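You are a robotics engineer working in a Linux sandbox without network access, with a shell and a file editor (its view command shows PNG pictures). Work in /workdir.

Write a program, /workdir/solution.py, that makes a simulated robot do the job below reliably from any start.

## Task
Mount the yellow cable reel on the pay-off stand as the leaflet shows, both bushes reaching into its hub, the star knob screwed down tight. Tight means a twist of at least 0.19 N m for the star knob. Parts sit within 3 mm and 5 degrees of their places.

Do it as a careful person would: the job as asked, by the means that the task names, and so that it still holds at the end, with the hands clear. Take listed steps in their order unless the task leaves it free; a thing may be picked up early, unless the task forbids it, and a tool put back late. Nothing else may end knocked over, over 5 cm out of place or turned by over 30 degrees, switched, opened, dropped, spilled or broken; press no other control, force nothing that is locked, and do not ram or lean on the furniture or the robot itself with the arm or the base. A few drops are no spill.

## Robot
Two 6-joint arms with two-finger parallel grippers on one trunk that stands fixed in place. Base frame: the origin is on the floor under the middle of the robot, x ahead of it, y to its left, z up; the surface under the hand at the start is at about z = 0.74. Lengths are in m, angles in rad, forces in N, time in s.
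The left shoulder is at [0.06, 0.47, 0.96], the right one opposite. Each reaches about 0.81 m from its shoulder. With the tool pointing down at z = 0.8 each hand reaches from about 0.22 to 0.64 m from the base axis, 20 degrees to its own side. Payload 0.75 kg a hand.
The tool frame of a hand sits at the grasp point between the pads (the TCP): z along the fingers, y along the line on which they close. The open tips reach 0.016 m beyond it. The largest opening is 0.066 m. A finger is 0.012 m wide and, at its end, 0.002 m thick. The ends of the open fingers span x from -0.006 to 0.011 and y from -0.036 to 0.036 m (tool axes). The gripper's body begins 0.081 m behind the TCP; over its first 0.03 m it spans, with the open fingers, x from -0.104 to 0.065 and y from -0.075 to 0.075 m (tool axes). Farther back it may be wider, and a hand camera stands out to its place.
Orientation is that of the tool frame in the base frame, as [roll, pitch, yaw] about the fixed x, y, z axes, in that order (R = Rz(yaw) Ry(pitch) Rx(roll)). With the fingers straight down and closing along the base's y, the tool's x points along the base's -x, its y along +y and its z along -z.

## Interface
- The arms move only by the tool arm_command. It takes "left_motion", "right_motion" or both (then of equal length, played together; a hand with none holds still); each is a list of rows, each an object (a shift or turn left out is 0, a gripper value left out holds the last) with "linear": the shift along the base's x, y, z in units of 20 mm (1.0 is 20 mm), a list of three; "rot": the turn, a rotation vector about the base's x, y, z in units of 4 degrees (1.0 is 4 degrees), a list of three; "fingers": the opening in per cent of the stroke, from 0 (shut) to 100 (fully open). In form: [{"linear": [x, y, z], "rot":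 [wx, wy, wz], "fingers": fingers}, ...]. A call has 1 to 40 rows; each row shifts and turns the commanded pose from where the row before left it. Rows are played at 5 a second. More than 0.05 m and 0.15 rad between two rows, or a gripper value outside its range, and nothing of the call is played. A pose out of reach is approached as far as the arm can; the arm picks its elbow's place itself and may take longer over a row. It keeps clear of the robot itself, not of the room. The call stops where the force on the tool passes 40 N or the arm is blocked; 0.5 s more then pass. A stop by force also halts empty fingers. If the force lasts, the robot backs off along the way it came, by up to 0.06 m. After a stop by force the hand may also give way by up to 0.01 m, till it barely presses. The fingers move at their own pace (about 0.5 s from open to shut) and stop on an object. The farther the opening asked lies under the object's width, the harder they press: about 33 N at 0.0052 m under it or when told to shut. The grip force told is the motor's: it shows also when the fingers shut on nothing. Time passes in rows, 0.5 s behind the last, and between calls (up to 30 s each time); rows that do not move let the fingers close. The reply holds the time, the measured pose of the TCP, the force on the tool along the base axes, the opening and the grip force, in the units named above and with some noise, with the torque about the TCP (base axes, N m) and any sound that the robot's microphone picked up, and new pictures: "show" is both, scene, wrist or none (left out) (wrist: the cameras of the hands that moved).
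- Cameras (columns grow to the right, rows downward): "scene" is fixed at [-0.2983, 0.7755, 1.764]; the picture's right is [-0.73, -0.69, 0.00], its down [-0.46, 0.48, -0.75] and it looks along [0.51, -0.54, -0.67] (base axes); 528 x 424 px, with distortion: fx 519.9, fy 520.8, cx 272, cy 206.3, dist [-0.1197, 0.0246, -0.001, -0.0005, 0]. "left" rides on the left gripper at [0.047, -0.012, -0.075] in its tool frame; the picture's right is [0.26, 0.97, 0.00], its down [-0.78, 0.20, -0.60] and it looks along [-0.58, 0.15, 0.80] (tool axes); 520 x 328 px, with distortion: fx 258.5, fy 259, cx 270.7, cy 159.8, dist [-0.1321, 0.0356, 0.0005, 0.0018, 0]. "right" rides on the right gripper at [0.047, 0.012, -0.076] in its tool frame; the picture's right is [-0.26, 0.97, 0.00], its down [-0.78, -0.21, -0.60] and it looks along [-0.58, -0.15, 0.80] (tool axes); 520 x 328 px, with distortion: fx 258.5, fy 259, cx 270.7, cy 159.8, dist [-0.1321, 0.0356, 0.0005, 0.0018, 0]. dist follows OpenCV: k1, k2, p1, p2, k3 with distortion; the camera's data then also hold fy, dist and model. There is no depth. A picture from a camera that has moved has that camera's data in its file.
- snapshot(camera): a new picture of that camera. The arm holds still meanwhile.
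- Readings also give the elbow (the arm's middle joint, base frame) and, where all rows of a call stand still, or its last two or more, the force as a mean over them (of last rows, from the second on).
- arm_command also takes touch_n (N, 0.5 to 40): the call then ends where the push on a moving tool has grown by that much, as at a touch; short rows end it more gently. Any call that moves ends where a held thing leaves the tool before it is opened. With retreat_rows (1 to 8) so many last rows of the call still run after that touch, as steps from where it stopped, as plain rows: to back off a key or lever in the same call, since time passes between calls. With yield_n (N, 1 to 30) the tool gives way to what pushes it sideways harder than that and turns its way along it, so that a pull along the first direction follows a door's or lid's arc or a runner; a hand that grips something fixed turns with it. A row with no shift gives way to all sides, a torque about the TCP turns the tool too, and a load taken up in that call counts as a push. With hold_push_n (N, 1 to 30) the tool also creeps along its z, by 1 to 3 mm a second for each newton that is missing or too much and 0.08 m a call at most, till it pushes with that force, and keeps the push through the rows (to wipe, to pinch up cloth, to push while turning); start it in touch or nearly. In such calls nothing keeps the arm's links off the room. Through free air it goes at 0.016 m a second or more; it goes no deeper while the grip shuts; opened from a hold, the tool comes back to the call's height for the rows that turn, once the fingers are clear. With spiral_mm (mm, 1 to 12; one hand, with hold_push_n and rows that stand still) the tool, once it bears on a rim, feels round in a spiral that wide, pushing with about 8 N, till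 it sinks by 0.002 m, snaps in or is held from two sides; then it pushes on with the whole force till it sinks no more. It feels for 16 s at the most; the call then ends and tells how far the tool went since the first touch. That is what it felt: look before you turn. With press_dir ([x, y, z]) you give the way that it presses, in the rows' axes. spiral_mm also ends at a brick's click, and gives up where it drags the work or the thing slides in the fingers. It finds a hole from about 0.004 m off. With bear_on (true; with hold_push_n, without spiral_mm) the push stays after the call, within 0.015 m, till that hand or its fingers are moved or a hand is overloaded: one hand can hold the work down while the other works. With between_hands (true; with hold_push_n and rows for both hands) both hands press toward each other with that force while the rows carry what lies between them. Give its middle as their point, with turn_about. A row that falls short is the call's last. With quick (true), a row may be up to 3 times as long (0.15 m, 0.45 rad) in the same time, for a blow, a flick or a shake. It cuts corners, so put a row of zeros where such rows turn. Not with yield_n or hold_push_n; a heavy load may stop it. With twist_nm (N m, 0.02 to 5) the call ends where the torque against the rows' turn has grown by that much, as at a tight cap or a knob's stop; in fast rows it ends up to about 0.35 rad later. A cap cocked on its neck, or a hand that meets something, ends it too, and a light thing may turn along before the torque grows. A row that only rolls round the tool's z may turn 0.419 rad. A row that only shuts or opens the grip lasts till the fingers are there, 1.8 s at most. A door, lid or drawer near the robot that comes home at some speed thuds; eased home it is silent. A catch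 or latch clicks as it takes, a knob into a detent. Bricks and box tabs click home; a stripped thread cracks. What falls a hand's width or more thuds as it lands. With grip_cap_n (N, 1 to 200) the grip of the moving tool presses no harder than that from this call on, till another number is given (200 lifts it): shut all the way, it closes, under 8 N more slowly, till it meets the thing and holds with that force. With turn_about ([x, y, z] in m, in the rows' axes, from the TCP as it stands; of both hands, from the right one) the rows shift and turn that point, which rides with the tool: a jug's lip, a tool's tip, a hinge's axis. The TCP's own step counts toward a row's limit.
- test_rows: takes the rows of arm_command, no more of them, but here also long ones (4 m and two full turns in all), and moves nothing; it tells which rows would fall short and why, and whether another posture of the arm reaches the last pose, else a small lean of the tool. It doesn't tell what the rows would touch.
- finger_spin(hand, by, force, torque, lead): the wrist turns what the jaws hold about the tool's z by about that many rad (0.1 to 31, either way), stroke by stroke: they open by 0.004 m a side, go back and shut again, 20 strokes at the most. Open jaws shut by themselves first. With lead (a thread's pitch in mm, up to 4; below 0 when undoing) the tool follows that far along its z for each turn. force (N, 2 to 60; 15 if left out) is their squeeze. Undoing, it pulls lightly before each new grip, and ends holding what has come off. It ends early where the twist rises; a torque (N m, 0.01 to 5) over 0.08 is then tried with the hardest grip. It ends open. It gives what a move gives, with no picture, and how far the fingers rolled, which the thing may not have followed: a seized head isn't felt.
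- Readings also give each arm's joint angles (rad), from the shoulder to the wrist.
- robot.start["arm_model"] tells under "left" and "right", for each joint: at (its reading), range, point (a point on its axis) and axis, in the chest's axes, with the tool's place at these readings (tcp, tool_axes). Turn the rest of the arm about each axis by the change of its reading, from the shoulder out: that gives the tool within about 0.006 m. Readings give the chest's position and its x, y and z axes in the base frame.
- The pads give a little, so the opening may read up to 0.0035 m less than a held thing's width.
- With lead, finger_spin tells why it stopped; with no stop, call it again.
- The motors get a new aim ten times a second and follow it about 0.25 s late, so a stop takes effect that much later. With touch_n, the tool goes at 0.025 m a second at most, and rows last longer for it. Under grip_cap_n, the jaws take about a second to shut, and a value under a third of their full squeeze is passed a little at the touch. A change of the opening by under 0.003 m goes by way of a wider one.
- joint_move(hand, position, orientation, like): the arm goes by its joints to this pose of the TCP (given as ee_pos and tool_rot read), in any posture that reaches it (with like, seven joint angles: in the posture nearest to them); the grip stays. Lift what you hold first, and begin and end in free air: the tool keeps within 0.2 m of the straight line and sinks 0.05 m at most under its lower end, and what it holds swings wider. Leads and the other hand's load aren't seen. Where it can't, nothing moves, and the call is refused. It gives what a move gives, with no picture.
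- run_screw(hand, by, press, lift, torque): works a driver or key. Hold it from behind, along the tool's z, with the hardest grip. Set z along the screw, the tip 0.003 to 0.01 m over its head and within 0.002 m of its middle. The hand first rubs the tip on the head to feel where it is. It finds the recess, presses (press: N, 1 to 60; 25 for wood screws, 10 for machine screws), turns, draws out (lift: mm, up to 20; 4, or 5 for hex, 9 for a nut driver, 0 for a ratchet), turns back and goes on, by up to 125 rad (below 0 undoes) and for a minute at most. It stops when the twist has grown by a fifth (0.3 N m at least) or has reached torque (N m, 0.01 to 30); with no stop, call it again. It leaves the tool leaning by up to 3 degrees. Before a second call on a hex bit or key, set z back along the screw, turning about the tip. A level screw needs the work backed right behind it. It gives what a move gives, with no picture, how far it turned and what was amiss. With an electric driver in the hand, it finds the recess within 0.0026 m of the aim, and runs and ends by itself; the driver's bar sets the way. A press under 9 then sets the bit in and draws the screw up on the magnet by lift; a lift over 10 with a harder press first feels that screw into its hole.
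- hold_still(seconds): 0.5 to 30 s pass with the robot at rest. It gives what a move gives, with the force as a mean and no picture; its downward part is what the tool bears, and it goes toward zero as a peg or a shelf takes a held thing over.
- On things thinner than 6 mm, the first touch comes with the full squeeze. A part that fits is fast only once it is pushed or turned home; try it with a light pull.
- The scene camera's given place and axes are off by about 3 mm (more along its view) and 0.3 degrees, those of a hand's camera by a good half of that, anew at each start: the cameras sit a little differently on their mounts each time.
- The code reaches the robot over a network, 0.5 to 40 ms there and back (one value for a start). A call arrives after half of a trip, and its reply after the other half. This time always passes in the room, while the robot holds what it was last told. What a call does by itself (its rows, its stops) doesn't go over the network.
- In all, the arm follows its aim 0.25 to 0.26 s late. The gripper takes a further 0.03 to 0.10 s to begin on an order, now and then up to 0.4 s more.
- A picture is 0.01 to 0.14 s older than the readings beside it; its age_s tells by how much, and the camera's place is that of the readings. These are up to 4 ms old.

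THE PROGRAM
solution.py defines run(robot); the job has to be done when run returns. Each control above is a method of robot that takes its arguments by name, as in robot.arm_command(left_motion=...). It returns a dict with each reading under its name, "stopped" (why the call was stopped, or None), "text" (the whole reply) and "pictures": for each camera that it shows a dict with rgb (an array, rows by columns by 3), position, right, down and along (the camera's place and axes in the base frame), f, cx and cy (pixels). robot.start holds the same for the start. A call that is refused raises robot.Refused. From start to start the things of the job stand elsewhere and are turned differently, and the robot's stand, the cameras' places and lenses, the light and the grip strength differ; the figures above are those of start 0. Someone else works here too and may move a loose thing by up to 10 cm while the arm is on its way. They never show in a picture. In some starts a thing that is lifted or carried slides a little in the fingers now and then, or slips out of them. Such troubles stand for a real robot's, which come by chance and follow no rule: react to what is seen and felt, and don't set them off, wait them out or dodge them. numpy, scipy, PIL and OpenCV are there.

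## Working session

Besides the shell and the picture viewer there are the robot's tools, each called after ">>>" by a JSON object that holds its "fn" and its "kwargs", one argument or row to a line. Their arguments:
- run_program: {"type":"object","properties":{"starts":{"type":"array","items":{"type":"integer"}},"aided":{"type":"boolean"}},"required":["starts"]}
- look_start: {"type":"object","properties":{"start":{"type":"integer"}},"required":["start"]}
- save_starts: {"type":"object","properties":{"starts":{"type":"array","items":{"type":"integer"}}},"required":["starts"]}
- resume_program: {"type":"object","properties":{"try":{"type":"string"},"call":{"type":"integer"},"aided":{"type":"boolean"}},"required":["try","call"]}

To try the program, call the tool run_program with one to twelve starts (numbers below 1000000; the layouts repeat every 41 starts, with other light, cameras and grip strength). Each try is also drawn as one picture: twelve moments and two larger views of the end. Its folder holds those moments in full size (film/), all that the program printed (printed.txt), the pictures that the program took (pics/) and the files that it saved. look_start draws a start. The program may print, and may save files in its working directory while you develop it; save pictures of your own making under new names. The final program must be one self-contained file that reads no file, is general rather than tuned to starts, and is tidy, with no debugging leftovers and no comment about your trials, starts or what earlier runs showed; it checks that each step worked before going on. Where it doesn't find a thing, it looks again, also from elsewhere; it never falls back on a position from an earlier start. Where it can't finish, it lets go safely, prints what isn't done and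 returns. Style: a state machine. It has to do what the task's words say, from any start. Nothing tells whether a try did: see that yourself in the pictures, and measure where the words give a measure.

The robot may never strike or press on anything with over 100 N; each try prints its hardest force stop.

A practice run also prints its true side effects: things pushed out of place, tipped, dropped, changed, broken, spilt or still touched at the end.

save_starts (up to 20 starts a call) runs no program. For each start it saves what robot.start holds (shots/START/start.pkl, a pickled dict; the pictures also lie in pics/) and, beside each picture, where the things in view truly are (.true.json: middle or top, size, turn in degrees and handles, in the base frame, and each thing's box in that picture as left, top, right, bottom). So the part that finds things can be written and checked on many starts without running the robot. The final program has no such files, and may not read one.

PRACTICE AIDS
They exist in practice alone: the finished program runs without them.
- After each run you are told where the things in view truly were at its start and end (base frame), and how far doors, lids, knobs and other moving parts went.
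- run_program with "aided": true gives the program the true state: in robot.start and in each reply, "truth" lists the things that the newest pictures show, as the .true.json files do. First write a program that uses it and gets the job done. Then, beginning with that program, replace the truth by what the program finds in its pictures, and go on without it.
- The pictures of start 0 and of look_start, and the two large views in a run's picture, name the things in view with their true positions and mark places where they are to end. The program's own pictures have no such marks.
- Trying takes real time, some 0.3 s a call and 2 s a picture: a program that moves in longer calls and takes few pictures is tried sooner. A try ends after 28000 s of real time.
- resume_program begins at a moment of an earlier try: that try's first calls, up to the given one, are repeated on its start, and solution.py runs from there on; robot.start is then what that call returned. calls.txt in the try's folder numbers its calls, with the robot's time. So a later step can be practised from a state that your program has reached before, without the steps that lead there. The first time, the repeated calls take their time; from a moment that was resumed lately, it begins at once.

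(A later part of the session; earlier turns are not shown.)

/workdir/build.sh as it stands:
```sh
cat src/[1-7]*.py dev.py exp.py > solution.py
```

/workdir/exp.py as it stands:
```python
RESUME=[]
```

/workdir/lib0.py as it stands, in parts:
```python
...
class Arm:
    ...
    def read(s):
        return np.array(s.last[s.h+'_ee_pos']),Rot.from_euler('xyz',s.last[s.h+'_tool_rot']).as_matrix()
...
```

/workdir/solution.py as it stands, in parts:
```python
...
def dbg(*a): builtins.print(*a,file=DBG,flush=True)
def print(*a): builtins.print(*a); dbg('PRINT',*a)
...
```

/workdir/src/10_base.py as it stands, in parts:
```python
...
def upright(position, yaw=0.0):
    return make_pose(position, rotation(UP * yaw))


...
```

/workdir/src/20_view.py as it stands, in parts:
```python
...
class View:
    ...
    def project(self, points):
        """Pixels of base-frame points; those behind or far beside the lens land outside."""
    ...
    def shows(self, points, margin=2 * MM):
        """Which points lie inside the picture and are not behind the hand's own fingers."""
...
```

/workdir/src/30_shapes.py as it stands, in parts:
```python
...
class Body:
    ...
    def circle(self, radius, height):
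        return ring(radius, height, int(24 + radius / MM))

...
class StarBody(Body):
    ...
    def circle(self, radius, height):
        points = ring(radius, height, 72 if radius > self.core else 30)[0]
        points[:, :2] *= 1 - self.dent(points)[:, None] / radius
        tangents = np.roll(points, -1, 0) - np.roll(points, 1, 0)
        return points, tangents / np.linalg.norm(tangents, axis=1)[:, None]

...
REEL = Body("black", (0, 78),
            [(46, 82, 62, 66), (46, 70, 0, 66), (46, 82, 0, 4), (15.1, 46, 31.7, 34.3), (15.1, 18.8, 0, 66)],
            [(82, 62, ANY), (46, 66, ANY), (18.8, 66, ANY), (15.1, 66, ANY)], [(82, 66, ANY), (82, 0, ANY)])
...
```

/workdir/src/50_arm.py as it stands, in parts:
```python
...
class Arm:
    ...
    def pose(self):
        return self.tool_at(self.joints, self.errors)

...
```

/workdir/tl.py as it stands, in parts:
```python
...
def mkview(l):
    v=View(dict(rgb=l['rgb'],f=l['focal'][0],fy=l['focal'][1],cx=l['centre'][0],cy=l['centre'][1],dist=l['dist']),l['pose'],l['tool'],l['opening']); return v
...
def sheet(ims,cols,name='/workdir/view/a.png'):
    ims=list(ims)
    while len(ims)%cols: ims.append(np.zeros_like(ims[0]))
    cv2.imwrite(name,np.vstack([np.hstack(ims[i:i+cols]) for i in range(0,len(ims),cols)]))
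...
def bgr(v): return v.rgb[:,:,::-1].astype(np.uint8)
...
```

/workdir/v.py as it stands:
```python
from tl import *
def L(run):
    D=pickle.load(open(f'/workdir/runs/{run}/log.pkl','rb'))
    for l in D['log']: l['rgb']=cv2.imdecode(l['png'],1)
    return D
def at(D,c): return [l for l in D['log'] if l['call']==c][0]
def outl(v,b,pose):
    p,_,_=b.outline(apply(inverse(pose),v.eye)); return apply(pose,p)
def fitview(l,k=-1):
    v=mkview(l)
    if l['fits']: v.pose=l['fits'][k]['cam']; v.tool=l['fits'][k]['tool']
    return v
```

```bash
cd /workdir; kill -INT 1243; sleep 2; cat /tmp/bash_jobs.1000/a2e6bd8bc1f6/stdout | tail -n +19
cat > sm.py <<'EOF'
import sys,glob,re,ast
GOOD=dict(disc=[.764],bush=[.781,.843],reel=[.812],spring=[.866],knob=[.890])
for run in sys.argv[1:]:
  for d in sorted(glob.glob(f'/workdir/runs/{run}*'),key=lambda d:int(d.split('start')[1])):
    try: T=open(d+'/dbg.txt').read().split('\n')
    except Exception as e: print(d,e); continue
    seq=[];notes=[];last='0'
    for l in T:
        m=re.match(r'(\d+) t(\d+) ([A-Z_]+)$',l)
        if m:
            last=m.group(1)
            s=m.group(3)
            if s in('SEARCH','JIGGLE','PUT_DOWN','SCREW','TIGHTEN','GIVE_UP'): seq.append(s.lower()+'@'+last)
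        elif l.startswith('    plan'):
            m=re.match(r'    plan (.*) (left|right) lean (-?\d+) turn (-?\d+)',l); seq.append('%s:%s%s/%s'%(m.group(1).split()[0 if 'bush' in m.group(1) else -1],m.group(2)[0].upper(),m.group(3),m.group(4)))
        elif l.startswith('PRINT') and not l.endswith('is mounted.'): seq.append('<<'+last+' '+l[6:]+'>>')
        elif l.startswith('   [stop') and 'twist' not in l and 'spiral' not in l: seq.append(l.strip()[:70])
        elif l.startswith('end'):
            tr=ast.literal_eval(l[l.index('['):])
            seq.append('END '+l.split()[1]+' '+' '.join('%s%.3f'%(n[0],c[2])+('' if abs(t)<3 or abs(t)>177 else '/t%d'%t) for n,c,t in tr if n in GOOD))
    print('==',d.split('/')[-1],' '.join(seq))
EOF
python sm.py 025 030; sh build.sh; python -c "import ast;ast.parse(open('solution.py').read())"
```

```text
== 025_start1 disc:L0/40 lower:L15/0 reel:L5/0 upper:R35/-30 spring:R35/30 knob:R35/44 <<209 The star knob is not on the spindle.>> search@211 <<211 The star knob is nowhere to be seen in a pose in which it can be taken.>> give_up@257 <<257 Not done: star knob.>> END t367 r0.812 b0.843 s0.866 k0.899
== 025_start5 disc:R0/0 <<40 Trouble: the cork disc is not where it was.>> search@46 disc:R0/0 put_down@59 disc:L10/0 lower:R0/0 put_down@124 lower:L15/0 reel:L15/0 [stop 174] stopped in row 6 (left hand): the held thing left the tool; <<173 Trouble: the left arm was stopped: stopped in row 6 (left hand): the held thing left the tool; the commanded pose is now the measured one.>> search@177 reel:L15/0 <<197 Trouble: the reel is caught on the spindle.>> upper:L10/50 <<270 The upper bush is stuck above its seat.>> upper:L10/0 <<301 The upper bush is stuck above its seat.>> upper:L10/0 <<330 The upper bush is stuck above its seat.>> upper:L10/0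 <<357 The upper bush is stuck above its seat.>> upper:L10/0 <<379 Trouble: the upper bush is caught on the spindle.>> <<391 Trouble: the upper bush is caught on the spindle.>> <<403 Trouble: the upper bush is caught on the spindle.>> <<422 Trouble: the upper bush is caught on the spindle.>> <<439 Trouble: the upper bush is caught on the spindle.>> <<452 Trouble: the upper bush is caught on the spindle.>> <<466 Trouble: the upper bush is caught on the spindle.>> <<496 Trouble: the upper bush is caught on the spindle.>> <<520 Trouble: the upper bush is caught on the spindle.>> <<534 Trouble: the upper bush is caught on the spindle.>> <<550 Trouble: the upper bush is caught on the spindle.>> <<563 Trouble: the upper bush is caught on the spindle.>> give_up@571 <<571 Not done: upper bush, spring, star knob.>> END t704 b0.781 r0.812 b0.853 s0.751 k0.752
== 025_start16 disc:R10/-50 lower:R10/20 reel:L0/0 put_down@104 reel:R30/0 [stop 126] stopped in row 5 (right hand): the arm was blocked; the com <<125 Trouble: the right arm was stopped: stopped in row 5 (right hand): the arm was blocked; the commanded pose is now the measured one.>> [stop 128] stopped in row 7 (right hand): the arm was blocked; the com <<127 Trouble: the right arm was stopped: stopped in row 7 (right hand): the arm was blocked; the commanded pose is now the measured one.>> [stop 131] stopped in row 3 (right hand): the force on the tool passed <<129 Trouble: the right arm was stopped: stopped in row 3 (right hand): the force on the tool passed its limit at 40 N (the readings are from after the stop); the commanded pose is now the measured one.>> [stop 134] stopped in row 3 (right hand): the force on the tool passed <<132 Trouble: the right arm was stopped: stopped in row 3 (right hand): the force on the tool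 passed its limit at 40 N (the readings are from after the stop); the commanded pose is now the measured one.>> <<135 Trouble: the right hand cannot reach a pose on its way.>> <<136 Trouble: the right hand cannot reach a pose on its way.>> <<137 Trouble: the right hand cannot reach a pose on its way.>> <<138 Trouble: the right hand cannot reach a pose on its way.>> <<139 Trouble: the right hand cannot reach a pose on its way.>> <<140 Trouble: the right hand cannot reach a pose on its way.>> <<141 Trouble: the right hand cannot reach a pose on its way.>> <<142 Trouble: the right hand cannot reach a pose on its way.>> <<143 Trouble: the right hand cannot reach a pose on its way.>> <<144 Trouble: the right hand cannot reach a pose on its way.>> <<145 Trouble: the right hand cannot reach a pose on its way.>> give_up@145 put_down@145 <<145 Trouble: the right hand cannot reach a pose on its way.>> <<145 Not done: reel, upper bush, spring, star knob.>> END t210 d0.764 b0.781 r0.773 b0.752 k0.752
== 025_start17 disc:R20/0 lower:R20/0 reel:L35/-30 reel:L35/-30 <<119 Trouble: the reel is caught on the spindle.>> [stop 123] stopped in row 5 (left hand): the arm was blocked; the comm <<122 Trouble: the left arm was stopped: stopped in row 5 (left hand): the arm was blocked; the commanded pose is now the measured one.>> [stop 126] stopped in row 1 (left hand): the force on the tool passed  <<124 Trouble: the left arm was stopped: stopped in row 1 (left hand): the force on the tool passed its limit at 40 N (the readings are from after the stop); the commanded pose is now the measured one.>> [stop 131] stopped in row 3 (left hand): the force on the tool passed  <<127 Trouble: the left arm was stopped: stopped in row 3 (left hand): the force on the tool passed its limit at 40 N (the readings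 are from after the stop); the commanded pose is now the measured one.>> [stop 137] stopped in row 2 (left hand): the force on the tool passed  <<136 Trouble: the left arm was stopped: stopped in row 2 (left hand): the force on the tool passed its limit at 40 N (the readings are from after the stop); the commanded pose is now the measured one.>> <<142 Trouble: the reel is caught on the spindle.>> [stop 147] stopped in row 2 (left hand): the arm was blocked; the comm <<145 Trouble: the left arm was stopped: stopped in row 2 (left hand): the arm was blocked; the commanded pose is now the measured one.>> [stop 152] stopped in row 3 (left hand): the force on the tool passed  <<148 Trouble: the left arm was stopped: stopped in row 3 (left hand): the force on the tool passed its limit at 40 N (the readings are from after the stop); the commanded pose is now the measured one.>> [stop 160] stopped in row 2 (left hand): the force on the tool passed  <<157 Trouble: the left arm was stopped: stopped in row 2 (left hand): the force on the tool passed its limit at 40 N (the readings are from after the stop); the commanded pose is now the measured one.>> <<165 Trouble: the reel is caught on the spindle.>> [stop 170] stopped in row 2 (left hand): the arm was blocked; the comm <<168 Trouble: the left arm was stopped: stopped in row 2 (left hand): the arm was blocked; the commanded pose is now the measured one.>> [stop 175] stopped in row 4 (left hand): the force on the tool passed  <<171 Trouble: the left arm was stopped: stopped in row 4 (left hand): the force on the tool passed its limit at 40 N (the readings are from after the stop); the commanded pose is now the measured one.>> [stop 184] stopped in row 2 (left hand): the arm was blocked; the comm <<180 Trouble: the left arm was stopped: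 stopped in row 2 (left hand): the arm was blocked; the commanded pose is now the measured one.>> <<189 Trouble: the reel is caught on the spindle.>> [stop 194] stopped in row 2 (left hand): the arm was blocked; the comm <<192 Trouble: the left arm was stopped: stopped in row 2 (left hand): the arm was blocked; the commanded pose is now the measured one.>> give_up@194 <<194 Not done: reel, upper bush, spring, star knob.>> END t252 d0.764 b0.781 r0.812 b0.752 s0.751 k0.752
== 030_start1 screw@214 [stop 248] stopped in row 27 (left hand): the torque grew by the amoun tighten@249 <<249 The star knob is turned down with a twist of 0.65 N m.>> <<263 The reel is mounted and the star knob is tight.>> END t504 r0.812 b0.843 s0.866 k0.890
```

>>> {"fn": "run_program", "kwargs": {
  "starts": [1,5,16,17,0,3],
  "aided": true
}}

```text
start 1: the program ran to its end; ended at 629 s after 316 calls; force stops 0; side effects: none; picture: runs/034_start1/film.png
truly, at the start (base frame, m): cork brake disc middle [0.256, 0.037, 0.744], turned 36.0 degrees; flanged bush middle [0.284, -0.071, 0.752], turned 36.0 degrees; yellow cable reel middle [0.487, 0.261, 0.773], turned 86.0 degrees; flanged bush middle [0.404, -0.152, 0.752], turned -67.0 degrees; brake spring middle [0.468, -0.253, 0.751], turned 113.0 degrees; star knob middle [0.363, -0.069, 0.752], turned 82.0 degrees
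truly, at the end (base frame, m): yellow cable reel middle [0.397, 0.07, 0.812], turned 61.0 degrees; flanged bush middle [0.397, 0.07, 0.843], turned -18.0 degrees; brake spring middle [0.397, 0.07, 0.866], turned 124.0 degrees; star knob middle [0.397, 0.07, 0.89], turned 27.0 degrees; orbit crank middle [0.377, -0.815, 0.753], turned -90.0 degrees
The cork disc is mounted.
The lower bush is mounted.
The reel is mounted.
The upper bush is mounted.
The spring is mounted.
The star knob is turned down with a twist of 0.65 N m.
The reel is mounted and the star knob is tight.

start 5: the program ran to its end; ended at 826 s after 443 calls; force stops 0; side effects: none; picture: runs/034_start5/film.png
truly, at the start (base frame, m): cork brake disc middle [0.366, -0.183, 0.744], turned -58.0 degrees; flanged bush middle [0.347, -0.287, 0.752], turned -48.0 degrees; yellow cable reel middle [0.424, 0.425, 0.773], turned -145.0 degrees; flanged bush middle [0.373, 0.008, 0.752], turned -110.0 degrees; brake spring middle [0.453, -0.128, 0.751], turned -150.0 degrees; star knob middle [0.566, -0.088, 0.752], turned 129.0 degrees
truly, at the end (base frame, m): yellow cable reel middle [0.497, 0.12, 0.812], turned -176.0 degrees; flanged bush middle [0.497, 0.12, 0.843], turned -148.0 degrees; brake spring middle [0.497, 0.119, 0.866], turned -109.0 degrees; star knob middle [0.497, 0.12, 0.89], turned -174.0 degrees; orbit crank middle [0.477, -0.765, 0.753], turned -90.0 degrees
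The cork disc is mounted.
The lower bush is mounted.
The reel is mounted.
Trouble: the upper bush is not in the fingers.
The upper bush is mounted.
The spring is mounted.
Trouble: the star knob is not between the fingers.
The star knob is turned down with a twist of 0.75 N m.
The reel is mounted and the star knob is tight.

start 16: the program ran to its end; ended at 681 s after 401 calls; force stops 9, the hardest at 48 N; side effects: none; picture: runs/034_start16/film.png
truly, at the start (base frame, m): cork brake disc middle [0.318, -0.091, 0.744], turned 145.0 degrees; flanged bush middle [0.364, -0.21, 0.752], turned 118.0 degrees; yellow cable reel middle [0.503, 0.22, 0.773], turned 104.0 degrees; flanged bush middle [0.562, -0.182, 0.752], turned -67.0 degrees; brake spring middle [0.42, -0.375, 0.751], turned 136.0 degrees; star knob middle [0.508, -0.278, 0.752], turned -96.0 degrees
truly, at the end (base frame, m): yellow cable reel middle [0.448, -0.08, 0.812], turned 11.0 degrees; flanged bush middle [0.447, -0.08, 0.843], turned -122.0 degrees; brake spring middle [0.42, -0.375, 0.751], turned 136.0 degrees; star knob middle [0.508, -0.278, 0.752], turned -96.0 degrees
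The cork disc is mounted.
The lower bush is mounted.
Trouble: the left arm was stopped: stopped in row 7 (left hand): the force on the tool passed its limit at 48 N (the readings are from after the stop); the commanded pose is now the measured one.
Trouble: the left arm was stopped: stopped in row 7 (left hand): the force on the tool passed its limit at 47 N (the readings are from after the stop); the commanded pose is now the measured one.
Trouble: the left arm was stopped: stopped in row 7 (left hand): the force on the tool passed its limit at 40 N (the readings are from after the stop); the commanded pose is now the measured one.
Trouble: the left arm was stopped: stopped in row 7 (left hand): the force on the tool passed its limit at 46 N (the readings are from after the stop); the commanded pose is now the measured one.
Trouble: the left arm was stopped: stopped in row 7 (left hand): the force on the tool passed its limit at 40 N (the readings are from after the stop); the commanded pose is now the measured one.
Trouble: the reel is not where it was.
Trouble: the reel is not where it was.
Trouble: the reel is not where it was.
Trouble: the reel is not where it was.
Trouble: the reel is not where it was.
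Trouble: the left arm was stopped: stopped in row 7 (left hand): the force on the tool passed its limit at 42 N (the readings are from after the stop); the commanded pose is now the measured one.
Trouble: the left arm was stopped: stopped in row 7 (left hand): the force on the tool passed its limit at 43 N (the readings are from after the stop); the commanded pose is now the measured one.
Trouble: the left arm was stopped: stopped in row 7 (left hand): the force on the tool passed its limit at 44 N (the readings are from after the stop); the commanded pose is now the measured one.
Trouble: the left arm was stopped: stopped in row 7 (left hand): the force on the tool passed its limit at 42 N (the readings are from after the stop); the commanded pose is now the measured one.
The reel is mounted.
The upper bush is stuck above its seat.
Trouble: the reel's flange is not between the fingers.
Not done: upper bush, spring, star knob.

start 17: the program ran to its end; ended at 460 s after 294 calls; force stops 1, the hardest at 40 N; side effects: payoff knob is still touched; picture: runs/034_start17/film.png
truly, at the start (base frame, m): cork brake disc middle [0.281, -0.055, 0.744], turned -55.0 degrees; flanged bush middle [0.618, -0.341, 0.752], turned -121.0 degrees; yellow cable reel middle [0.456, 0.229, 0.773], turned -149.0 degrees; flanged bush middle [0.511, -0.277, 0.752], turned -119.0 degrees; brake spring middle [0.492, -0.184, 0.751], turned 173.0 degrees; star knob middle [0.286, -0.235, 0.752], turned -106.0 degrees
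truly, at the end (base frame, m): yellow cable reel middle [0.447, -0.03, 0.812], turned -140.0 degrees; flanged bush middle [0.447, -0.03, 0.843], turned -88.0 degrees; brake spring middle [0.447, -0.03, 0.866], turned 168.0 degrees; star knob middle [0.447, -0.03, 0.898], turned 136.0 degrees; pay-off leaflet middle [0.745, 0.041, 0.873], turned -87.0 degrees
The cork disc is mounted.
The lower bush is mounted.
The reel is mounted.
The upper bush is stuck above its seat.
The upper bush is mounted.
The spring is mounted.
Trouble: the right arm was stopped: stopped in row 2 (right hand): the force on the tool passed its limit at 40 N (the readings are from after the stop); the commanded pose is now the measured one.
Trouble: the right hand cannot reach a pose on its way.
Trouble: the right hand cannot reach a pose on its way.
Trouble: the right hand cannot reach a pose on its way.
Trouble: the right hand cannot reach a pose on its way.
Trouble: the right hand cannot reach a pose on its way.
Trouble: the right hand cannot reach a pose on its way.
Trouble: the right hand cannot reach a pose on its way.
Trouble: the right hand cannot reach a pose on its way.
Trouble: the right hand cannot reach a pose on its way.
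Trouble: the right hand cannot reach a pose on its way.
Trouble: the right hand cannot reach a pose on its way.
Trouble: the right hand cannot reach a pose on its way.
Trouble: the right hand cannot reach a pose on its way.
Trouble: the right hand cannot reach a pose on its way.
Trouble: the right hand cannot reach a pose on its way.
Not done: star knob.

start 0: the program ran to its end; ended at 623 s after 325 calls; force stops 0; side effects: none; picture: runs/034_start0/film.png
truly, at the start (base frame, m): cork brake disc middle [0.433, -0.043, 0.744], turned 145.0 degrees; flanged bush middle [0.446, -0.204, 0.752], turned -19.0 degrees; yellow cable reel middle [0.462, 0.325, 0.773], turned -90.0 degrees; flanged bush middle [0.331, -0.103, 0.752], turned -106.0 degrees; brake spring middle [0.261, 0.135, 0.751], turned -63.0 degrees; star knob middle [0.528, -0.14, 0.752], turned -21.0 degrees
truly, at the end (base frame, m): yellow cable reel middle [0.397, 0.12, 0.812], turned -116.0 degrees; flanged bush middle [0.397, 0.12, 0.843], turned -90.0 degrees; brake spring middle [0.397, 0.12, 0.866], turned -81.0 degrees; star knob middle [0.397, 0.12, 0.89], turned 45.0 degrees; orbit crank middle [0.377, -0.765, 0.753], turned -90.0 degrees
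The cork disc is mounted.
The lower bush is mounted.
The reel is mounted.
The upper bush is mounted.
The spring is mounted.
The star knob is turned down with a twist of 0.78 N m.
The reel is mounted and the star knob is tight.

start 3: the program ran to its end; ended at 312 s after 178 calls; force stops 0; side effects: none; picture: runs/034_start3/film.png
truly, at the start (base frame, m): cork brake disc middle [0.405, -0.222, 0.744], turned -68.0 degrees; flanged bush middle [0.46, -0.483, 0.752], turned 21.0 degrees; yellow cable reel middle [0.525, 0.138, 0.773], turned 2.0 degrees; flanged bush middle [0.54, -0.219, 0.752], turned -73.0 degrees; brake spring middle [0.401, -0.368, 0.751], turned 80.0 degrees; star knob middle [0.606, -0.439, 0.752], turned 52.0 degrees
truly, at the end (base frame, m): cork brake disc middle [0.547, -0.08, 0.764], turned -40.0 degrees; flanged bush middle [0.547, -0.08, 0.781], turned 27.0 degrees; yellow cable reel middle [0.343, 0.003, 0.773], turned -22.0 degrees; flanged bush middle [0.54, -0.219, 0.752], turned -73.0 degrees; brake spring middle [0.401, -0.368, 0.751], turned 80.0 degrees; star knob middle [0.606, -0.439, 0.752], turned 52.0 degrees
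The cork disc is mounted.
The lower bush is mounted.
Trouble: the reel is not where it was.
The reel is nowhere to be seen in a pose in which it can be taken.
Not done: reel, upper bush, spring, star knob.
```

```bash
cd /workdir; cat /tmp/bash_jobs.1000/a2e6bd8bc1f6/stdout | tail -n +19; sed -n '/PUT_DOWN/,$p' runs/034_start3/dbg.txt | cut -c1-220; echo; grep -n -B14 -A12 -m1 'stop 1' runs/034_start16/dbg.txt | cut -c1-220; echo;  grep -B22 -A6 -m1 'Trouble' runs/034_start17/dbg.txt | cut -c1-220
```

```text
025_start1 [(151, True), (158, False), (199, True), (204, True), (211, True)]
030_start1 [(214, True), (266, True)]
025_start5 [(245, True), (271, True), (303, True)]
033_start1 [(182, True), (218, False)]
1 0.99 0.97 0.97 0.98 0.96 0.97 0.95 0.95 0.92 0.95 0.93 0.95 0.96 0.96 0.98
2 0.94 0.91 0.93 0.93 0.93 0.93 0.91 0.94 0.95 0.97 0.86 0.96 0.96 0.91
3 0.93 0.86 0.89 0.94 0.95 0.96 0.94 0.96 0.95 0.96 0.93 0.96 0.99 0.95 0.98
4 0.96 0.96 0.98 0.98 0.91 0.93 0.95 0.95 0.96 0.98 0.92 0.95 0.96 0.97
5 0.94 0.96 0.99 0.99 0.88 0.95 0.95 0.90 0.86 0.96 0.94 0.96 0.98 0.99 -- 0.93
6 0.90 0.95 0.98 0.99 0.91 0.94 0.95 0.89 0.87 0.94 0.89 0.94 1.00 0.93 0.91
7 0.98 0.96 0.95 0.97 0.90 0.96 0.95 0.95 0.96 0.94 0.94 0.95 0.94 0.98 0.98
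8 0.95 0.96 0.94 0.98 0.87 0.94 0.94 0.89 0.83 0.95 0.93 0.94 0.96 1.00 0.99 1.00
9 0.96 0.95 0.96 0.98 0.90 0.97 0.93 0.87 0.88 0.94 0.91 0.93 0.98 0.89
10 0.89 0.94 0.86 0.95 0.81 0.92 0.93 0.89 0.89 0.89 0.93 0.79 0.88 0.90 0.79
11 0.98 0.91 0.91 0.87 0.93 0.90 0.92 0.86 0.91 0.92 0.91 0.89 0.88 0.95
12 0.98 0.97 0.96 0.99 0.94 0.94 0.95 0.94 0.95 0.96 0.93 0.95 0.96 0.99 0.63
13 0.95 0.96 0.97 0.98 0.92 0.95 0.95 0.95 0.95 0.99 0.96 0.96 -- 0.96 0.96
14 0.99 0.96 0.98 0.99 0.95 0.95 0.95 0.93 0.96 0.95 0.95 0.94 0.97 0.98
15 0.92 0.91 0.90 0.89 0.88 0.92 0.95 0.95 0.93 0.96 0.92 0.95 0.92 0.94
16 0.93 0.89 0.86 0.90 0.91 0.90 0.92 0.91 0.91 0.93 0.94 0.93 0.95 0.93 0.96
17 0.94 0.95 0.96 0.95 0.96 0.97 0.96 0.96 0.96 0.98 0.94 0.96 0.98 0.95 0.98
18 0.94 0.92 0.90 0.93 0.95 0.92 0.96 0.94 0.95 0.97 0.92 0.93 0.95 0.96 0.77
116 t212 PUT_DOWN
    120 look_in_hand reel s0.84 n102 d[ 0.1 -0.1 -0. ] r[-0.  -0.1 -0. ] at[-206.4   89.7   31.3] tilt0.3 true [0.341, 0.011, 0.805] t0 y-21.0
124 t226 CHOOSE
    plan reel right lean 35 turn -20 cost 6.0 at [0.34  0.005 0.74 ] stop None
124 t226 APPROACH
    129 approach reel s0.42 n84 d[ 1.   0.4 -0.7] r[ 0.  -0.1  0. ] at[-210.3   78.4   -0.7] tilt0.1 true [0.343, 0.003, 0.773] t0 y-22.0
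PRINT Trouble: the reel is not where it was.
129 t238 RECOVER
132 t242 SEARCH
PRINT The reel is nowhere to be seen in a pose in which it can be taken.
177 t308 GIVE_UP
PRINT Not done: reel, upper bush, spring, star knob.
end t308 [('disc', [0.547, -0.08, 0.764], 0), ('bush', [0.547, -0.08, 0.781], 0), ('reel', [0.343, 0.003, 0.773], 0), ('bush', [0.54, -0.219, 0.752], 180), ('spring', [0.401, -0.368, 0.751], 0), ('knob', [0.606, -0.439, 

39-    99 held at [  0.1  -1.  119.1] F [0.4 1.3 2.4] off [-0.7 -1.3  1.6]
40-    100 held at [-0.2 -0.6 55. ] F [-0.1  1.2  3.1] off [-0.7 -1.3  1.6]
41-102 t188 CHECK
42-    106 watch stand s0.94 n110 d[-1.2  2.1  1.8] r[-0.   0.1  0.1] at[ 0.4 -0.5 -0.5] tilt0.1 
43-    106 find_on_spindle lower s0.86 n136 d[ 0.2  0.2 -0.4] r[-0.6 -0.2  0. ] at[ 0.2  0.2 28.6] tilt0.6 true [0.447, -0.08, 0.781] t0 y92.0
44-PRINT The lower bush is mounted.
45-106 t194 CHOOSE
46-    plan reel left lean 0 turn 0 cost 2.0 at [0.507 0.213 0.74 ] stop [0.25  0.065 0.74 ]
47-106 t194 APPROACH
48-    110 approach reel s1.00 n185 d[-0.5  0.3  0.2] r[0. 0. 0.] at[ 60.4 299.6   0.2] tilt0.0 true [0.503, 0.22, 0.773] t0 y104.0
49-110 t208 PICK
50-    114 grip w36.7 F [-0.2 -0.1  3.9]
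51-    116 look_in_hand reel s0.85 n98 d[ 0.2  0.4 -0.3] r[-0.1 -0.6  0. ] at[ 58.3 300.9  22.9] tilt0.2 true [0.502, 0.221, 0.796] t0 y104.0
52-116 t216 PUT_DOWN
53:   [stop 119] stopped in row 7 (left hand): the force on the tool passed its limit at 48 N (the readings are from after the stop); the commanded pose is now the measured one
54-PRINT Trouble: the left arm was stopped: stopped in row 7 (left hand): the force on the tool passed its limit at 48 N (the readings are from after the stop); the commanded pose is now the measured one.
55-119 t224 RECOVER
56-120 t224 PUT_DOWN
57-   [stop 123] stopped in row 7 (left hand): the force on the tool passed its limit at 47 N (the readings are from after the stop); the commanded pose is now the measured one
58-PRINT Trouble: the left arm was stopped: stopped in row 7 (left hand): the force on the tool passed its limit at 47 N (the readings are from after the stop); the commanded pose is now the measured one.
59-123 t229 RECOVER
60-124 t230 PUT_DOWN
61-   [stop 127] stopped in row 7 (left hand): the force on the tool passed its limit at 40 N (the readings are from after the stop); the commanded pose is now the measured one
62-PRINT Trouble: the left arm was stopped: stopped in row 7 (left hand): the force on the tool passed its limit at 40 N (the readings are from after the stop); the commanded pose is now the measured one.
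63-127 t234 RECOVER
64-128 t235 PUT_DOWN
65-   [stop 131] stopped in row 7 (left hand): the force on the tool passed its limit at 46 N (the readings are from after the stop); the commanded pose is now the measured one

226 t363 CHECK
    230 watch stand s1.00 n72 d[-1.8  3.   1.7] r[0.  0.  0.1] at[ 0.6 -0.4 -0.2] tilt0.0 
PRINT The spring is mounted.
230 t371 CHOOSE
    plan star knob right lean 20 turn 43 cost 5.1 at [ 0.291 -0.237  0.74 ] stop None
230 t371 APPROACH
    234 approach knob s0.96 n102 d[ 0.1  0.2 -0.2] r[ 0.  -0.   0.9] at[-161.1 -206.1   -0.2] tilt0.0 true [0.286, -0.235, 0.752] t0 y-106.0
234 t380 PICK
    239 grip w46.4 F [-2.1 -1.3  3.3]
    241 look_in_hand knob s0.94 n85 d[-0.  -0.4  0.5] r[ 0.6 -0.  -0.2] at[-160.2 -207.3   31.9] tilt0.8 true [0.287, -0.237, 0.784] t0 y-106.0
241 t388 CARRY
    244 look_in_hand knob s0.97 n87 d[-0.3 -0.2  0.2] r[0.1 0.2 0.3] at[ -0.2   3.4 167.7] tilt1.2 true [0.446, -0.026, 0.92] t2 y-147.0
245 t395 START_KNOB
    249 watch stand s1.00 n70 d[-1.6  2.6  1.4] r[0. 0. 0.] at[ 0.5 -0.2 -0.4] tilt0.0 
    249 centre knob s0.97 n33 d[0.6 0.7 0.1] r[-1.7 -0.1 -0.5] at[  0.9   0.9 155.9] tilt1.8 true [0.447, -0.028, 0.908] t1 y-147.0
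    256 watch stand s1.00 n68 d[-1.6  2.6  1.5] r[ 0. -0.  0.] at[ 0.3 -0.7 -0.3] tilt0.0 
    256 centre knob s0.97 n30 d[0.3 0.3 0.1] r[-1.2  0.2 -0.4] at[  0.8  -0.2 155.4] tilt1.3 true [0.447, -0.029, 0.908] t1 y-147.0
   [257] {'the right tool went since the first touch': [-0.0002, -0.0002, -0.0006]}
    257 held at [  0.8  -0.5 146. ] F [ 2.3  3.4 -0.2] off [ 0.1 -0.9  0.5]
    259 held at [  0.2  -1.  145.5] F [-4.7 -5.3  8.1] off [ 0.1 -0.9  0.5]
261 t434 CHECK
   [stop 264] stopped in row 2 (right hand): the force on the tool passed its limit at 40 N (the readings are from after the stop); the commanded pose is now the measured one
PRINT Trouble: the right arm was stopped: stopped in row 2 (right hand): the force on the tool passed its limit at 40 N (the readings are from after the stop); the commanded pose is now the measured one.
264 t438 RECOVER
PRINT Trouble: the right hand cannot reach a pose on its way.
266 t440 RECOVER
PRINT Trouble: the right hand cannot reach a pose on its way.
268 t441 RECOVER
PRINT Trouble: the right hand cannot reach a pose on its way.
```

```bash
cd /workdir; grep -A1 -E '^--- (25[7-9]|26[0-8]) ' runs/034_start17/replies.txt | grep -v '^--$' | cut -c1-520; echo; grep -A1 -E '^--- (11[6-9]|12[0-3]) ' runs/034_start16/replies.txt | grep -v '^--$'| cut -c1-520
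cat > a.py <<'EOF'
from v import *
D=L('034_start3'); ims=[]
for l in [l for l in D['log'] if l['call']>=129][:6]:
    v=mkview(l); im=bgr(v).copy()
    for q in v.project(outl(v,REEL,upright([.346,.000,.74]))): cv2.circle(im,(int(q[0]),int(q[1])),1,(0,0,255),-1)
    ims.append(im[::-1,::-1].copy())
sheet(ims,3)
EOF
python a.py
```

```text
--- 257 arm_command {'right_motion': 5, 'hold_push_n': 6, 'spiral_mm': 4, 'press_dir': [0, 0, -1]}
t: 425.0 | right_ee_pos: [0.4507, -0.0356, 0.912] | right_tool_rot: [3.108, 0.37, -2.293] | right_ft_force: [2.3, 3.4, -0.2] | right_mean force: [0.74, 0.02, 6.87] | right_torque: [0.24, -0.43, 0.06] | right_gripper_width: 0.0464 | right_finger_force: 21.7 | right_joint angles: [0.824, 0.614, 0.0, 1.201, 0.052, 0.96, -0.054] | right joints allow a turn about the tool's z of: [2.967, -2.967] | the right tool went since the first touch: [-0.0002, -0.0002, -0.0006]
--- 258 arm_command {'left_motion': 11}
t: 428.1 | left_ee_pos: [0.2977, 0.4727, 1.0053] | left_tool_rot: [3.112, 0.0, 3.07] | left_ft_force: [4.2, -0.1, 0.6] | left_torque: [-0.05, -0.12, -0.02] | left_gripper_width: 0.0658 | left_finger_force: 0.0 | left_joint angles: [0.014, -0.386, 0.0, 2.142, -0.03, 1.382, -0.052] | left joints allow a turn about the tool's z of: [2.967, -2.967]
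--- 259 arm_command {'right_motion': 16}
t: 431.9 | right_ee_pos: [0.4507, -0.0387, 0.9108] | right_tool_rot: [-3.129, 0.286, 2.688] | right_ft_force: [-4.7, -5.3, 8.1] | right_torque: [0.17, -0.1, 0.14] | right_gripper_width: 0.0464 | right_finger_force: 21.3 | right_joint angles: [0.93, 0.895, 0.0, 0.67, -0.283, 1.534, 1.389] | right joints allow a turn about the tool's z of: [1.571, -4.363]
--- 260 arm_command {'right_motion': 1}
t: 432.8 | right_ee_pos: [0.4507, -0.0418, 0.8999] | right_tool_rot: [-3.107, 0.272, 2.683] | right_ft_force: [-0.3, -1.6, 1.6] | right_mean force: [-2.34, -2.47, 3.33] | right_torque: [0.07, -0.17, 0.08] | right_gripper_width: 0.0566 | right_finger_force: 0.1 | right_joint angles: [0.925, 0.913, 0.0, 0.672, -0.274, 1.541, 1.393] | right joints allow a turn about the tool's z of: [1.571, -4.363]
--- 261 arm_command {'right_motion': 3}
t: 434.5 | right_ee_pos: [0.4474, -0.0455, 0.9025] | right_tool_rot: [-3.051, 0.234, 2.708] | right_ft_force: [-1.1, -2.2, -25.6] | right_torque: [-0.43, 0.21, -0.04] | right_gripper_width: 0.0616 | right_finger_force: 10.0 | right_joint angles: [0.916, 0.967, 0.0, 0.557, -0.248, 1.655, 1.342] | right joints allow a turn about the tool's z of: [1.571, -4.363]
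--- 262 arm_command {'right_motion': 2}
t: 435.6 | right_ee_pos: [0.4475, -0.046, 0.9042] | right_tool_rot: [-3.0, 0.21, 2.733] | right_ft_force: [7.3, 6.5, -37.0] | right_torque: [-0.71, 0.42, -0.05] | right_gripper_width: 0.0619 | right_finger_force: 12.0 | right_joint angles: [0.913, 1.105, 0.0, 0.276, -0.246, 1.84, 1.278] | right hand out of reach, approached as far as the arm can: row 2 (row 2: the arm is stretched; short by 0.007 m and 0.0 rad) | right joints allow a turn about the tool's z of: [1.745, -4.363]
--- 263 arm_command {'right_motion': 1}
t: 436.8 | right_ee_pos: [0.4464, -0.0478, 0.9046] | right_tool_rot: [-2.99, 0.206, 2.733] | right_ft_force: [6.0, 4.7, -34.7] | right_mean force: [5.7, 4.55, -35.6] | right_torque: [-0.68, 0.51, -0.05] | right_gripper_width: 0.0659 | right_finger_force: 0.2 | right_joint angles: [0.911, 1.114, 0.0, 0.26, -0.244, 1.859, 1.276] | right joints allow a turn about the tool's z of: [1.745, -4.363]
--- 264 arm_command {'right_motion': 19}
t: 438.2 | right_ee_pos: [0.4431, -0.0517, 0.8793] | right_tool_rot: [-2.97, 0.22, 2.735] | right_ft_force: [-5.5, -7.0, -3.5] | right_torque: [0.01, 0.06, 0.0] | right_gripper_width: 0.0658 | right_finger_force: 0.0 | right_joint angles: [0.918, 1.031, 0.0, 0.513, -0.255, 1.71, 1.321] | right joints allow a turn about the tool's z of: [1.571, -4.363] | stops so far: 1, the hardest at 40 N | stopped in row 2 (right hand): the force on the tool passed its limit at 40 N (the readings are from after the stop); the com
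--- 265 arm_command {'right_motion': 1}
t: 438.9 | right_ee_pos: [0.443, -0.0516, 0.8793] | right_tool_rot: [-2.969, 0.22, 2.732] | right_ft_force: [-5.1, -7.0, -3.2] | right_mean force: [-5.68, -7.66, -2.83] | right_torque: [0.1, 0.04, 0.08] | right_gripper_width: 0.0658 | right_finger_force: 0.0 | right_joint angles: [0.918, 1.035, 0.0, 0.506, -0.255, 1.716, 1.323] | right joints allow a turn about the tool's z of: [1.571, -4.363] | stops so far: 1, the hardest at 40 N
--- 266 arm_command {'right_motion': 1}
t: 439.6 | right_ee_pos: [0.443, -0.0516, 0.8793] | right_tool_rot: [-2.969, 0.22, 2.732] | right_ft_force: [-5.0, -7.1, -3.4] | right_mean force: [-5.22, -7.35, -2.43] | right_torque: [0.09, 0.01, 0.08] | right_gripper_width: 0.0658 | right_finger_force: 0.0 | right_joint angles: [0.918, 1.035, 0.0, 0.506, -0.255, 1.716, 1.325] | right joints allow a turn about the tool's z of: [1.571, -4.363] | stops so far: 1, the hardest at 40 N
--- 267 arm_command {'right_motion': 1}
t: 440.4 | right_ee_pos: [0.443, -0.0515, 0.8793] | right_tool_rot: [-2.969, 0.22, 2.732] | right_ft_force: [-5.3, -6.4, -1.8] | right_mean force: [-5.28, -6.95, -2.23] | right_torque: [0.09, 0.02, 0.08] | right_gripper_width: 0.0658 | right_finger_force: 0.0 | right_joint angles: [0.918, 1.035, 0.0, 0.506, -0.255, 1.717, 1.325] | right joints allow a turn about the tool's z of: [1.571, -4.363] | stops so far: 1, the hardest at 40 N
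--- 268 arm_command {'right_motion': 1}
t: 441.1 | right_ee_pos: [0.443, -0.0515, 0.8793] | right_tool_rot: [-2.969, 0.22, 2.732] | right_ft_force: [-5.1, -5.9, -1.2] | right_mean force: [-5.01, -6.72, -2.16] | right_torque: [0.12, -0.01, 0.05] | right_gripper_width: 0.0658 | right_finger_force: 0.1 | right_joint angles: [0.918, 1.035, 0.0, 0.504, -0.255, 1.717, 1.325] | right joints allow a turn about the tool's z of: [1.571, -4.363] | stops so far: 1, the hardest at 40 N

--- 116 arm_command {'left_motion': 1, 'show': 'wrist'}
t: 216.1 | left_ee_pos: [0.5075, 0.2206, 0.824] | left_tool_rot: [3.093, -0.038, 2.601] | left_ft_force: [2.3, -0.7, -10.3] | left_mean force: [1.81, -1.07, -9.35] | left_torque: [-0.09, -0.17, 0.03] | left_gripper_width: 0.0366 | left_finger_force: 32.3 | left_joint angles: [0.527, 0.733, 0.0, 1.25, -0.054, 1.197, 0.005] | left joints allow a turn about the tool's z of: [2.967, -2.967]
--- 117 arm_command {'left_motion': 7}
t: 218.4 | left_ee_pos: [0.5138, 0.2195, 0.9766] | left_tool_rot: [3.086, -0.037, 2.62] | left_ft_force: [3.4, -1.2, -7.5] | left_torque: [-0.11, -0.11, -0.03] | left_gripper_width: 0.0366 | left_finger_force: 31.5 | left_joint angles: [0.527, 0.635, 0.0, 0.904, -0.056, 1.641, 0.0] | left joints allow a turn about the tool's z of: [2.967, -2.967]
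--- 118 arm_command {'left_motion': 9}
t: 221.2 | left_ee_pos: [0.2535, 0.0683, 0.985] | left_tool_rot: [3.096, -0.037, 2.009] | left_ft_force: [3.6, -8.9, -3.7] | left_torque: [0.15, 0.01, 0.0] | left_gripper_width: 0.0366 | left_finger_force: 31.9 | left_joint angles: [1.141, 0.339, 0.0, 1.363, -0.045, 1.478, 0.012] | left joints allow a turn about the tool's z of: [2.967, -2.967]
--- 119 arm_command {'left_motion': 7}
t: 223.5 | left_ee_pos: [0.2638, 0.0718, 0.8652] | left_tool_rot: [3.128, 0.019, 1.993] | left_ft_force: [1.4, 0.2, 5.2] | left_torque: [-0.52, 0.84, -0.08] | left_gripper_width: 0.0406 | left_finger_force: 32.2 | left_joint angles: [1.103, 0.431, 0.0, 1.635, -0.016, 1.056, -0.038] | left joints allow a turn about the tool's z of: [2.967, -2.967] | stops so far: 1, the hardest at 48 N | stopped in row 7 (left hand): the force on the tool passed its limit at 48 N (the readings are from after the stop); the commanded
--- 120 arm_command {'left_motion': 1}
t: 224.2 | left_ee_pos: [0.2638, 0.0719, 0.8653] | left_tool_rot: [3.128, 0.019, 1.993] | left_ft_force: [0.6, -1.0, 3.0] | left_mean force: [1.1, 0.08, 3.77] | left_torque: [-0.48, 0.71, -0.03] | left_gripper_width: 0.0406 | left_finger_force: 32.1 | left_joint angles: [1.103, 0.431, 0.0, 1.635, -0.016, 1.056, -0.038] | left joints allow a turn about the tool's z of: [2.967, -2.967] | stops so far: 1, the hardest at 48 N
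--- 121 arm_command {'left_motion': 5}
t: 225.8 | left_ee_pos: [0.2651, 0.0713, 0.97] | left_tool_rot: [3.116, -0.002, 2.004] | left_ft_force: [0.2, -1.9, -9.1] | left_torque: [-0.12, -0.08, -0.01] | left_gripper_width: 0.037 | left_finger_force: 31.9 | left_joint angles: [1.107, 0.332, 0.0, 1.422, -0.026, 1.389, -0.026] | left joints allow a turn about the tool's z of: [2.967, -2.967] | stops so far: 1, the hardest at 48 N
--- 122 arm_command {'left_motion': 1}
t: 226.7 | left_ee_pos: [0.2567, 0.0721, 0.9763] | left_tool_rot: [3.091, -0.035, 2.009] | left_ft_force: [-3.1, 6.1, -6.7] | left_torque: [-0.21, -0.08, -0.06] | left_gripper_width: 0.037 | left_finger_force: 32.4 | left_joint angles: [1.134, 0.335, 0.0, 1.396, -0.052, 1.447, 0.007] | left joints allow a turn about the tool's z of: [2.967, -2.967] | stops so far: 1, the hardest at 48 N
--- 123 arm_command {'left_motion': 7}
t: 229.0 | left_ee_pos: [0.2627, 0.0713, 0.8669] | left_tool_rot: [3.117, 0.014, 1.944] | left_ft_force: [0.5, 2.7, 5.8] | left_torque: [-0.52, 0.95, -0.16] | left_gripper_width: 0.0406 | left_finger_force: 32.0 | left_joint angles: [1.112, 0.431, 0.0, 1.628, -0.026, 1.066, -0.073] | left joints allow a turn about the tool's z of: [2.967, -2.967] | stops so far: 2, the hardest at 48 N | stopped in row 7 (left hand): the force on the tool passed its limit at 47 N (the readings are from after the stop); the commanded
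```

View /workdir/view/a.png

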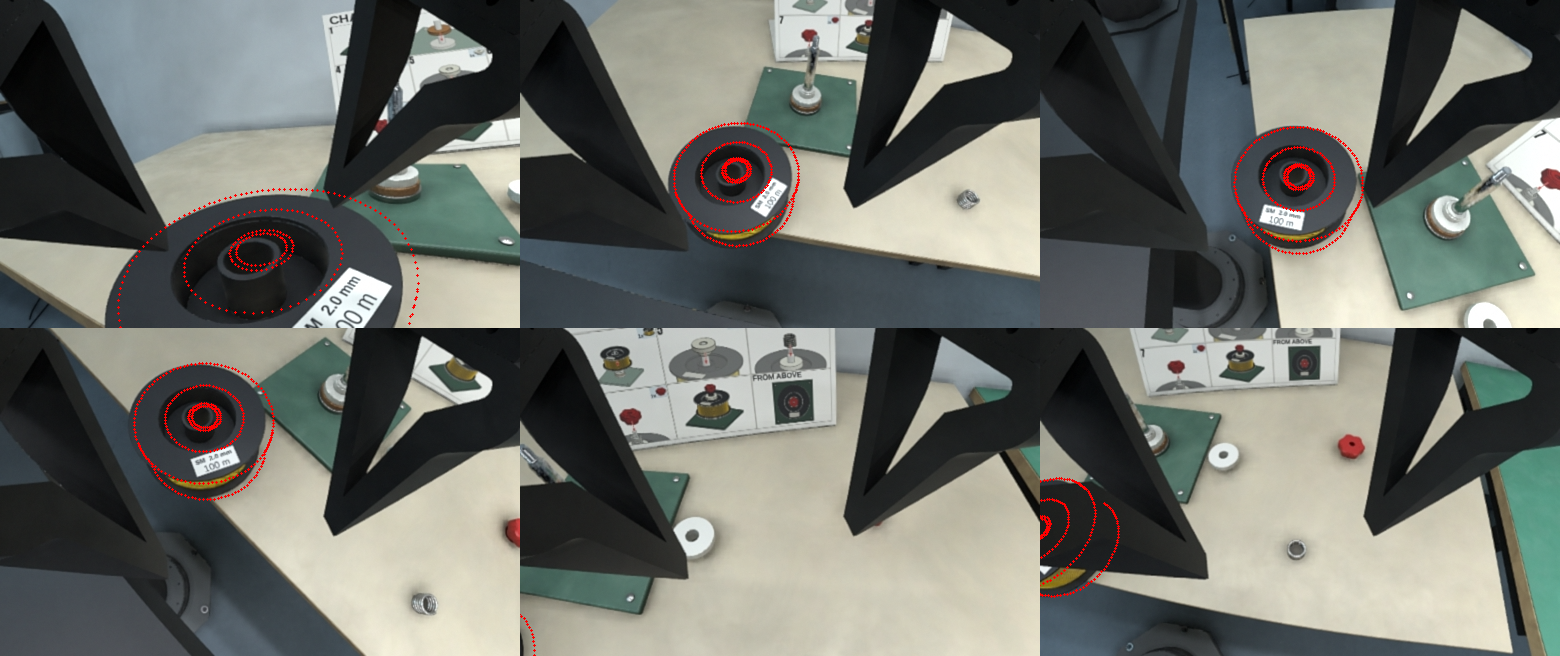

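View /workdir/runs/034_start16/film.png

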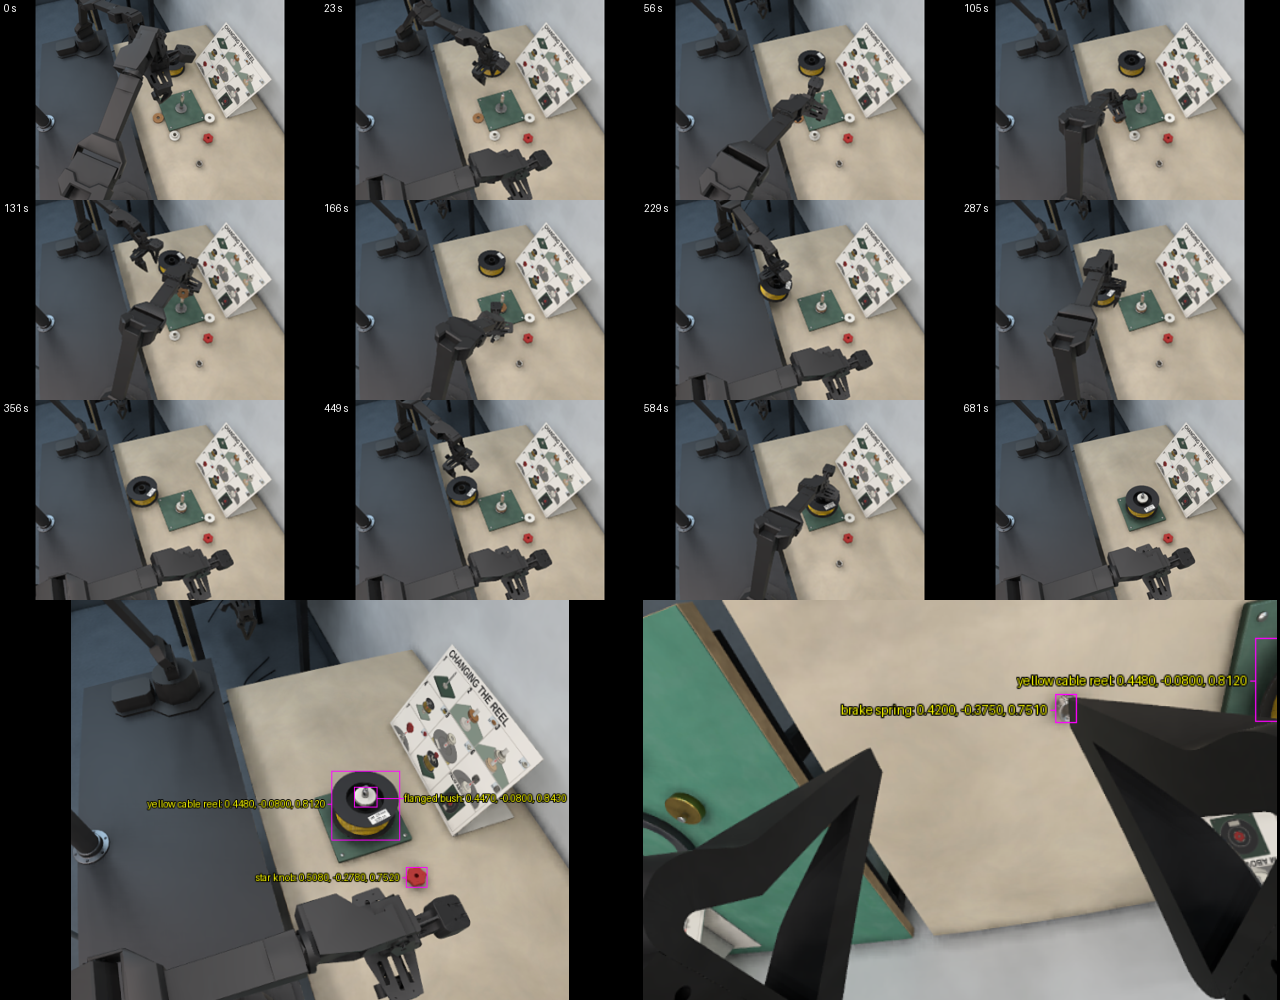

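```bash
cd /workdir; cat > a.py <<'EOF'
from v import *
D=L('034_start16'); ims=[]
def grid(v,im,z):
    for x in (0.16,0.18,0.20,0.22):
        P=np.array([[x,y,z] for y in np.arange(-.4,.4,.01)]); loc=(P-v.eye)@v.pose[:3,:3]; ok=(loc[:,2]>0.05)&(np.abs(loc[:,0]/loc[:,2])<1.3)&(np.abs(loc[:,1]/loc[:,2])<0.9)
        for q in v.project(P[ok]): cv2.circle(im,(int(q[0]),int(q[1])),1,(0,0,255) if x!=0.2 else (0,255,0),-1)
sel=[l for l in D['log'] if mkview(l).shows(np.array([[0.18,y,0.8] for y in np.arange(-.3,.3,.05)])).sum()>=4]
print([(l['call'],l['side'],l['pose'][:3,3].round(2)) for l in sel])
for l in sel[::max(1,len(sel)//9)][:9]:
    v=mkview(l); im=(255*(bgr(v)/255)**0.6).astype(np.uint8).copy(); grid(v,im,0.80)
    im=im[::-1,::-1].copy(); cv2.putText(im,str(l['call']),(3,14),0,0.5,(0,255,255),1); ims.append(im)
sheet(ims,3)
EOF
python a.py
```

```text
[(157, 'right', array([ 0.13, -0.03,  1.1 ])), (159, 'right', array([ 0.28, -0.1 ,  1.09])), (181, 'left', array([0.29, 0.21, 1.1 ])), (183, 'left', array([0.15, 0.12, 1.09])), (206, 'left', array([0.29, 0.2 , 1.09])), (208, 'left', array([0.16, 0.11, 1.09])), (230, 'left', array([0.29, 0.2 , 1.09])), (232, 'left', array([0.15, 0.11, 1.09])), (254, 'left', array([0.29, 0.2 , 1.09])), (256, 'left', array([0.16, 0.11, 1.09]))]
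```

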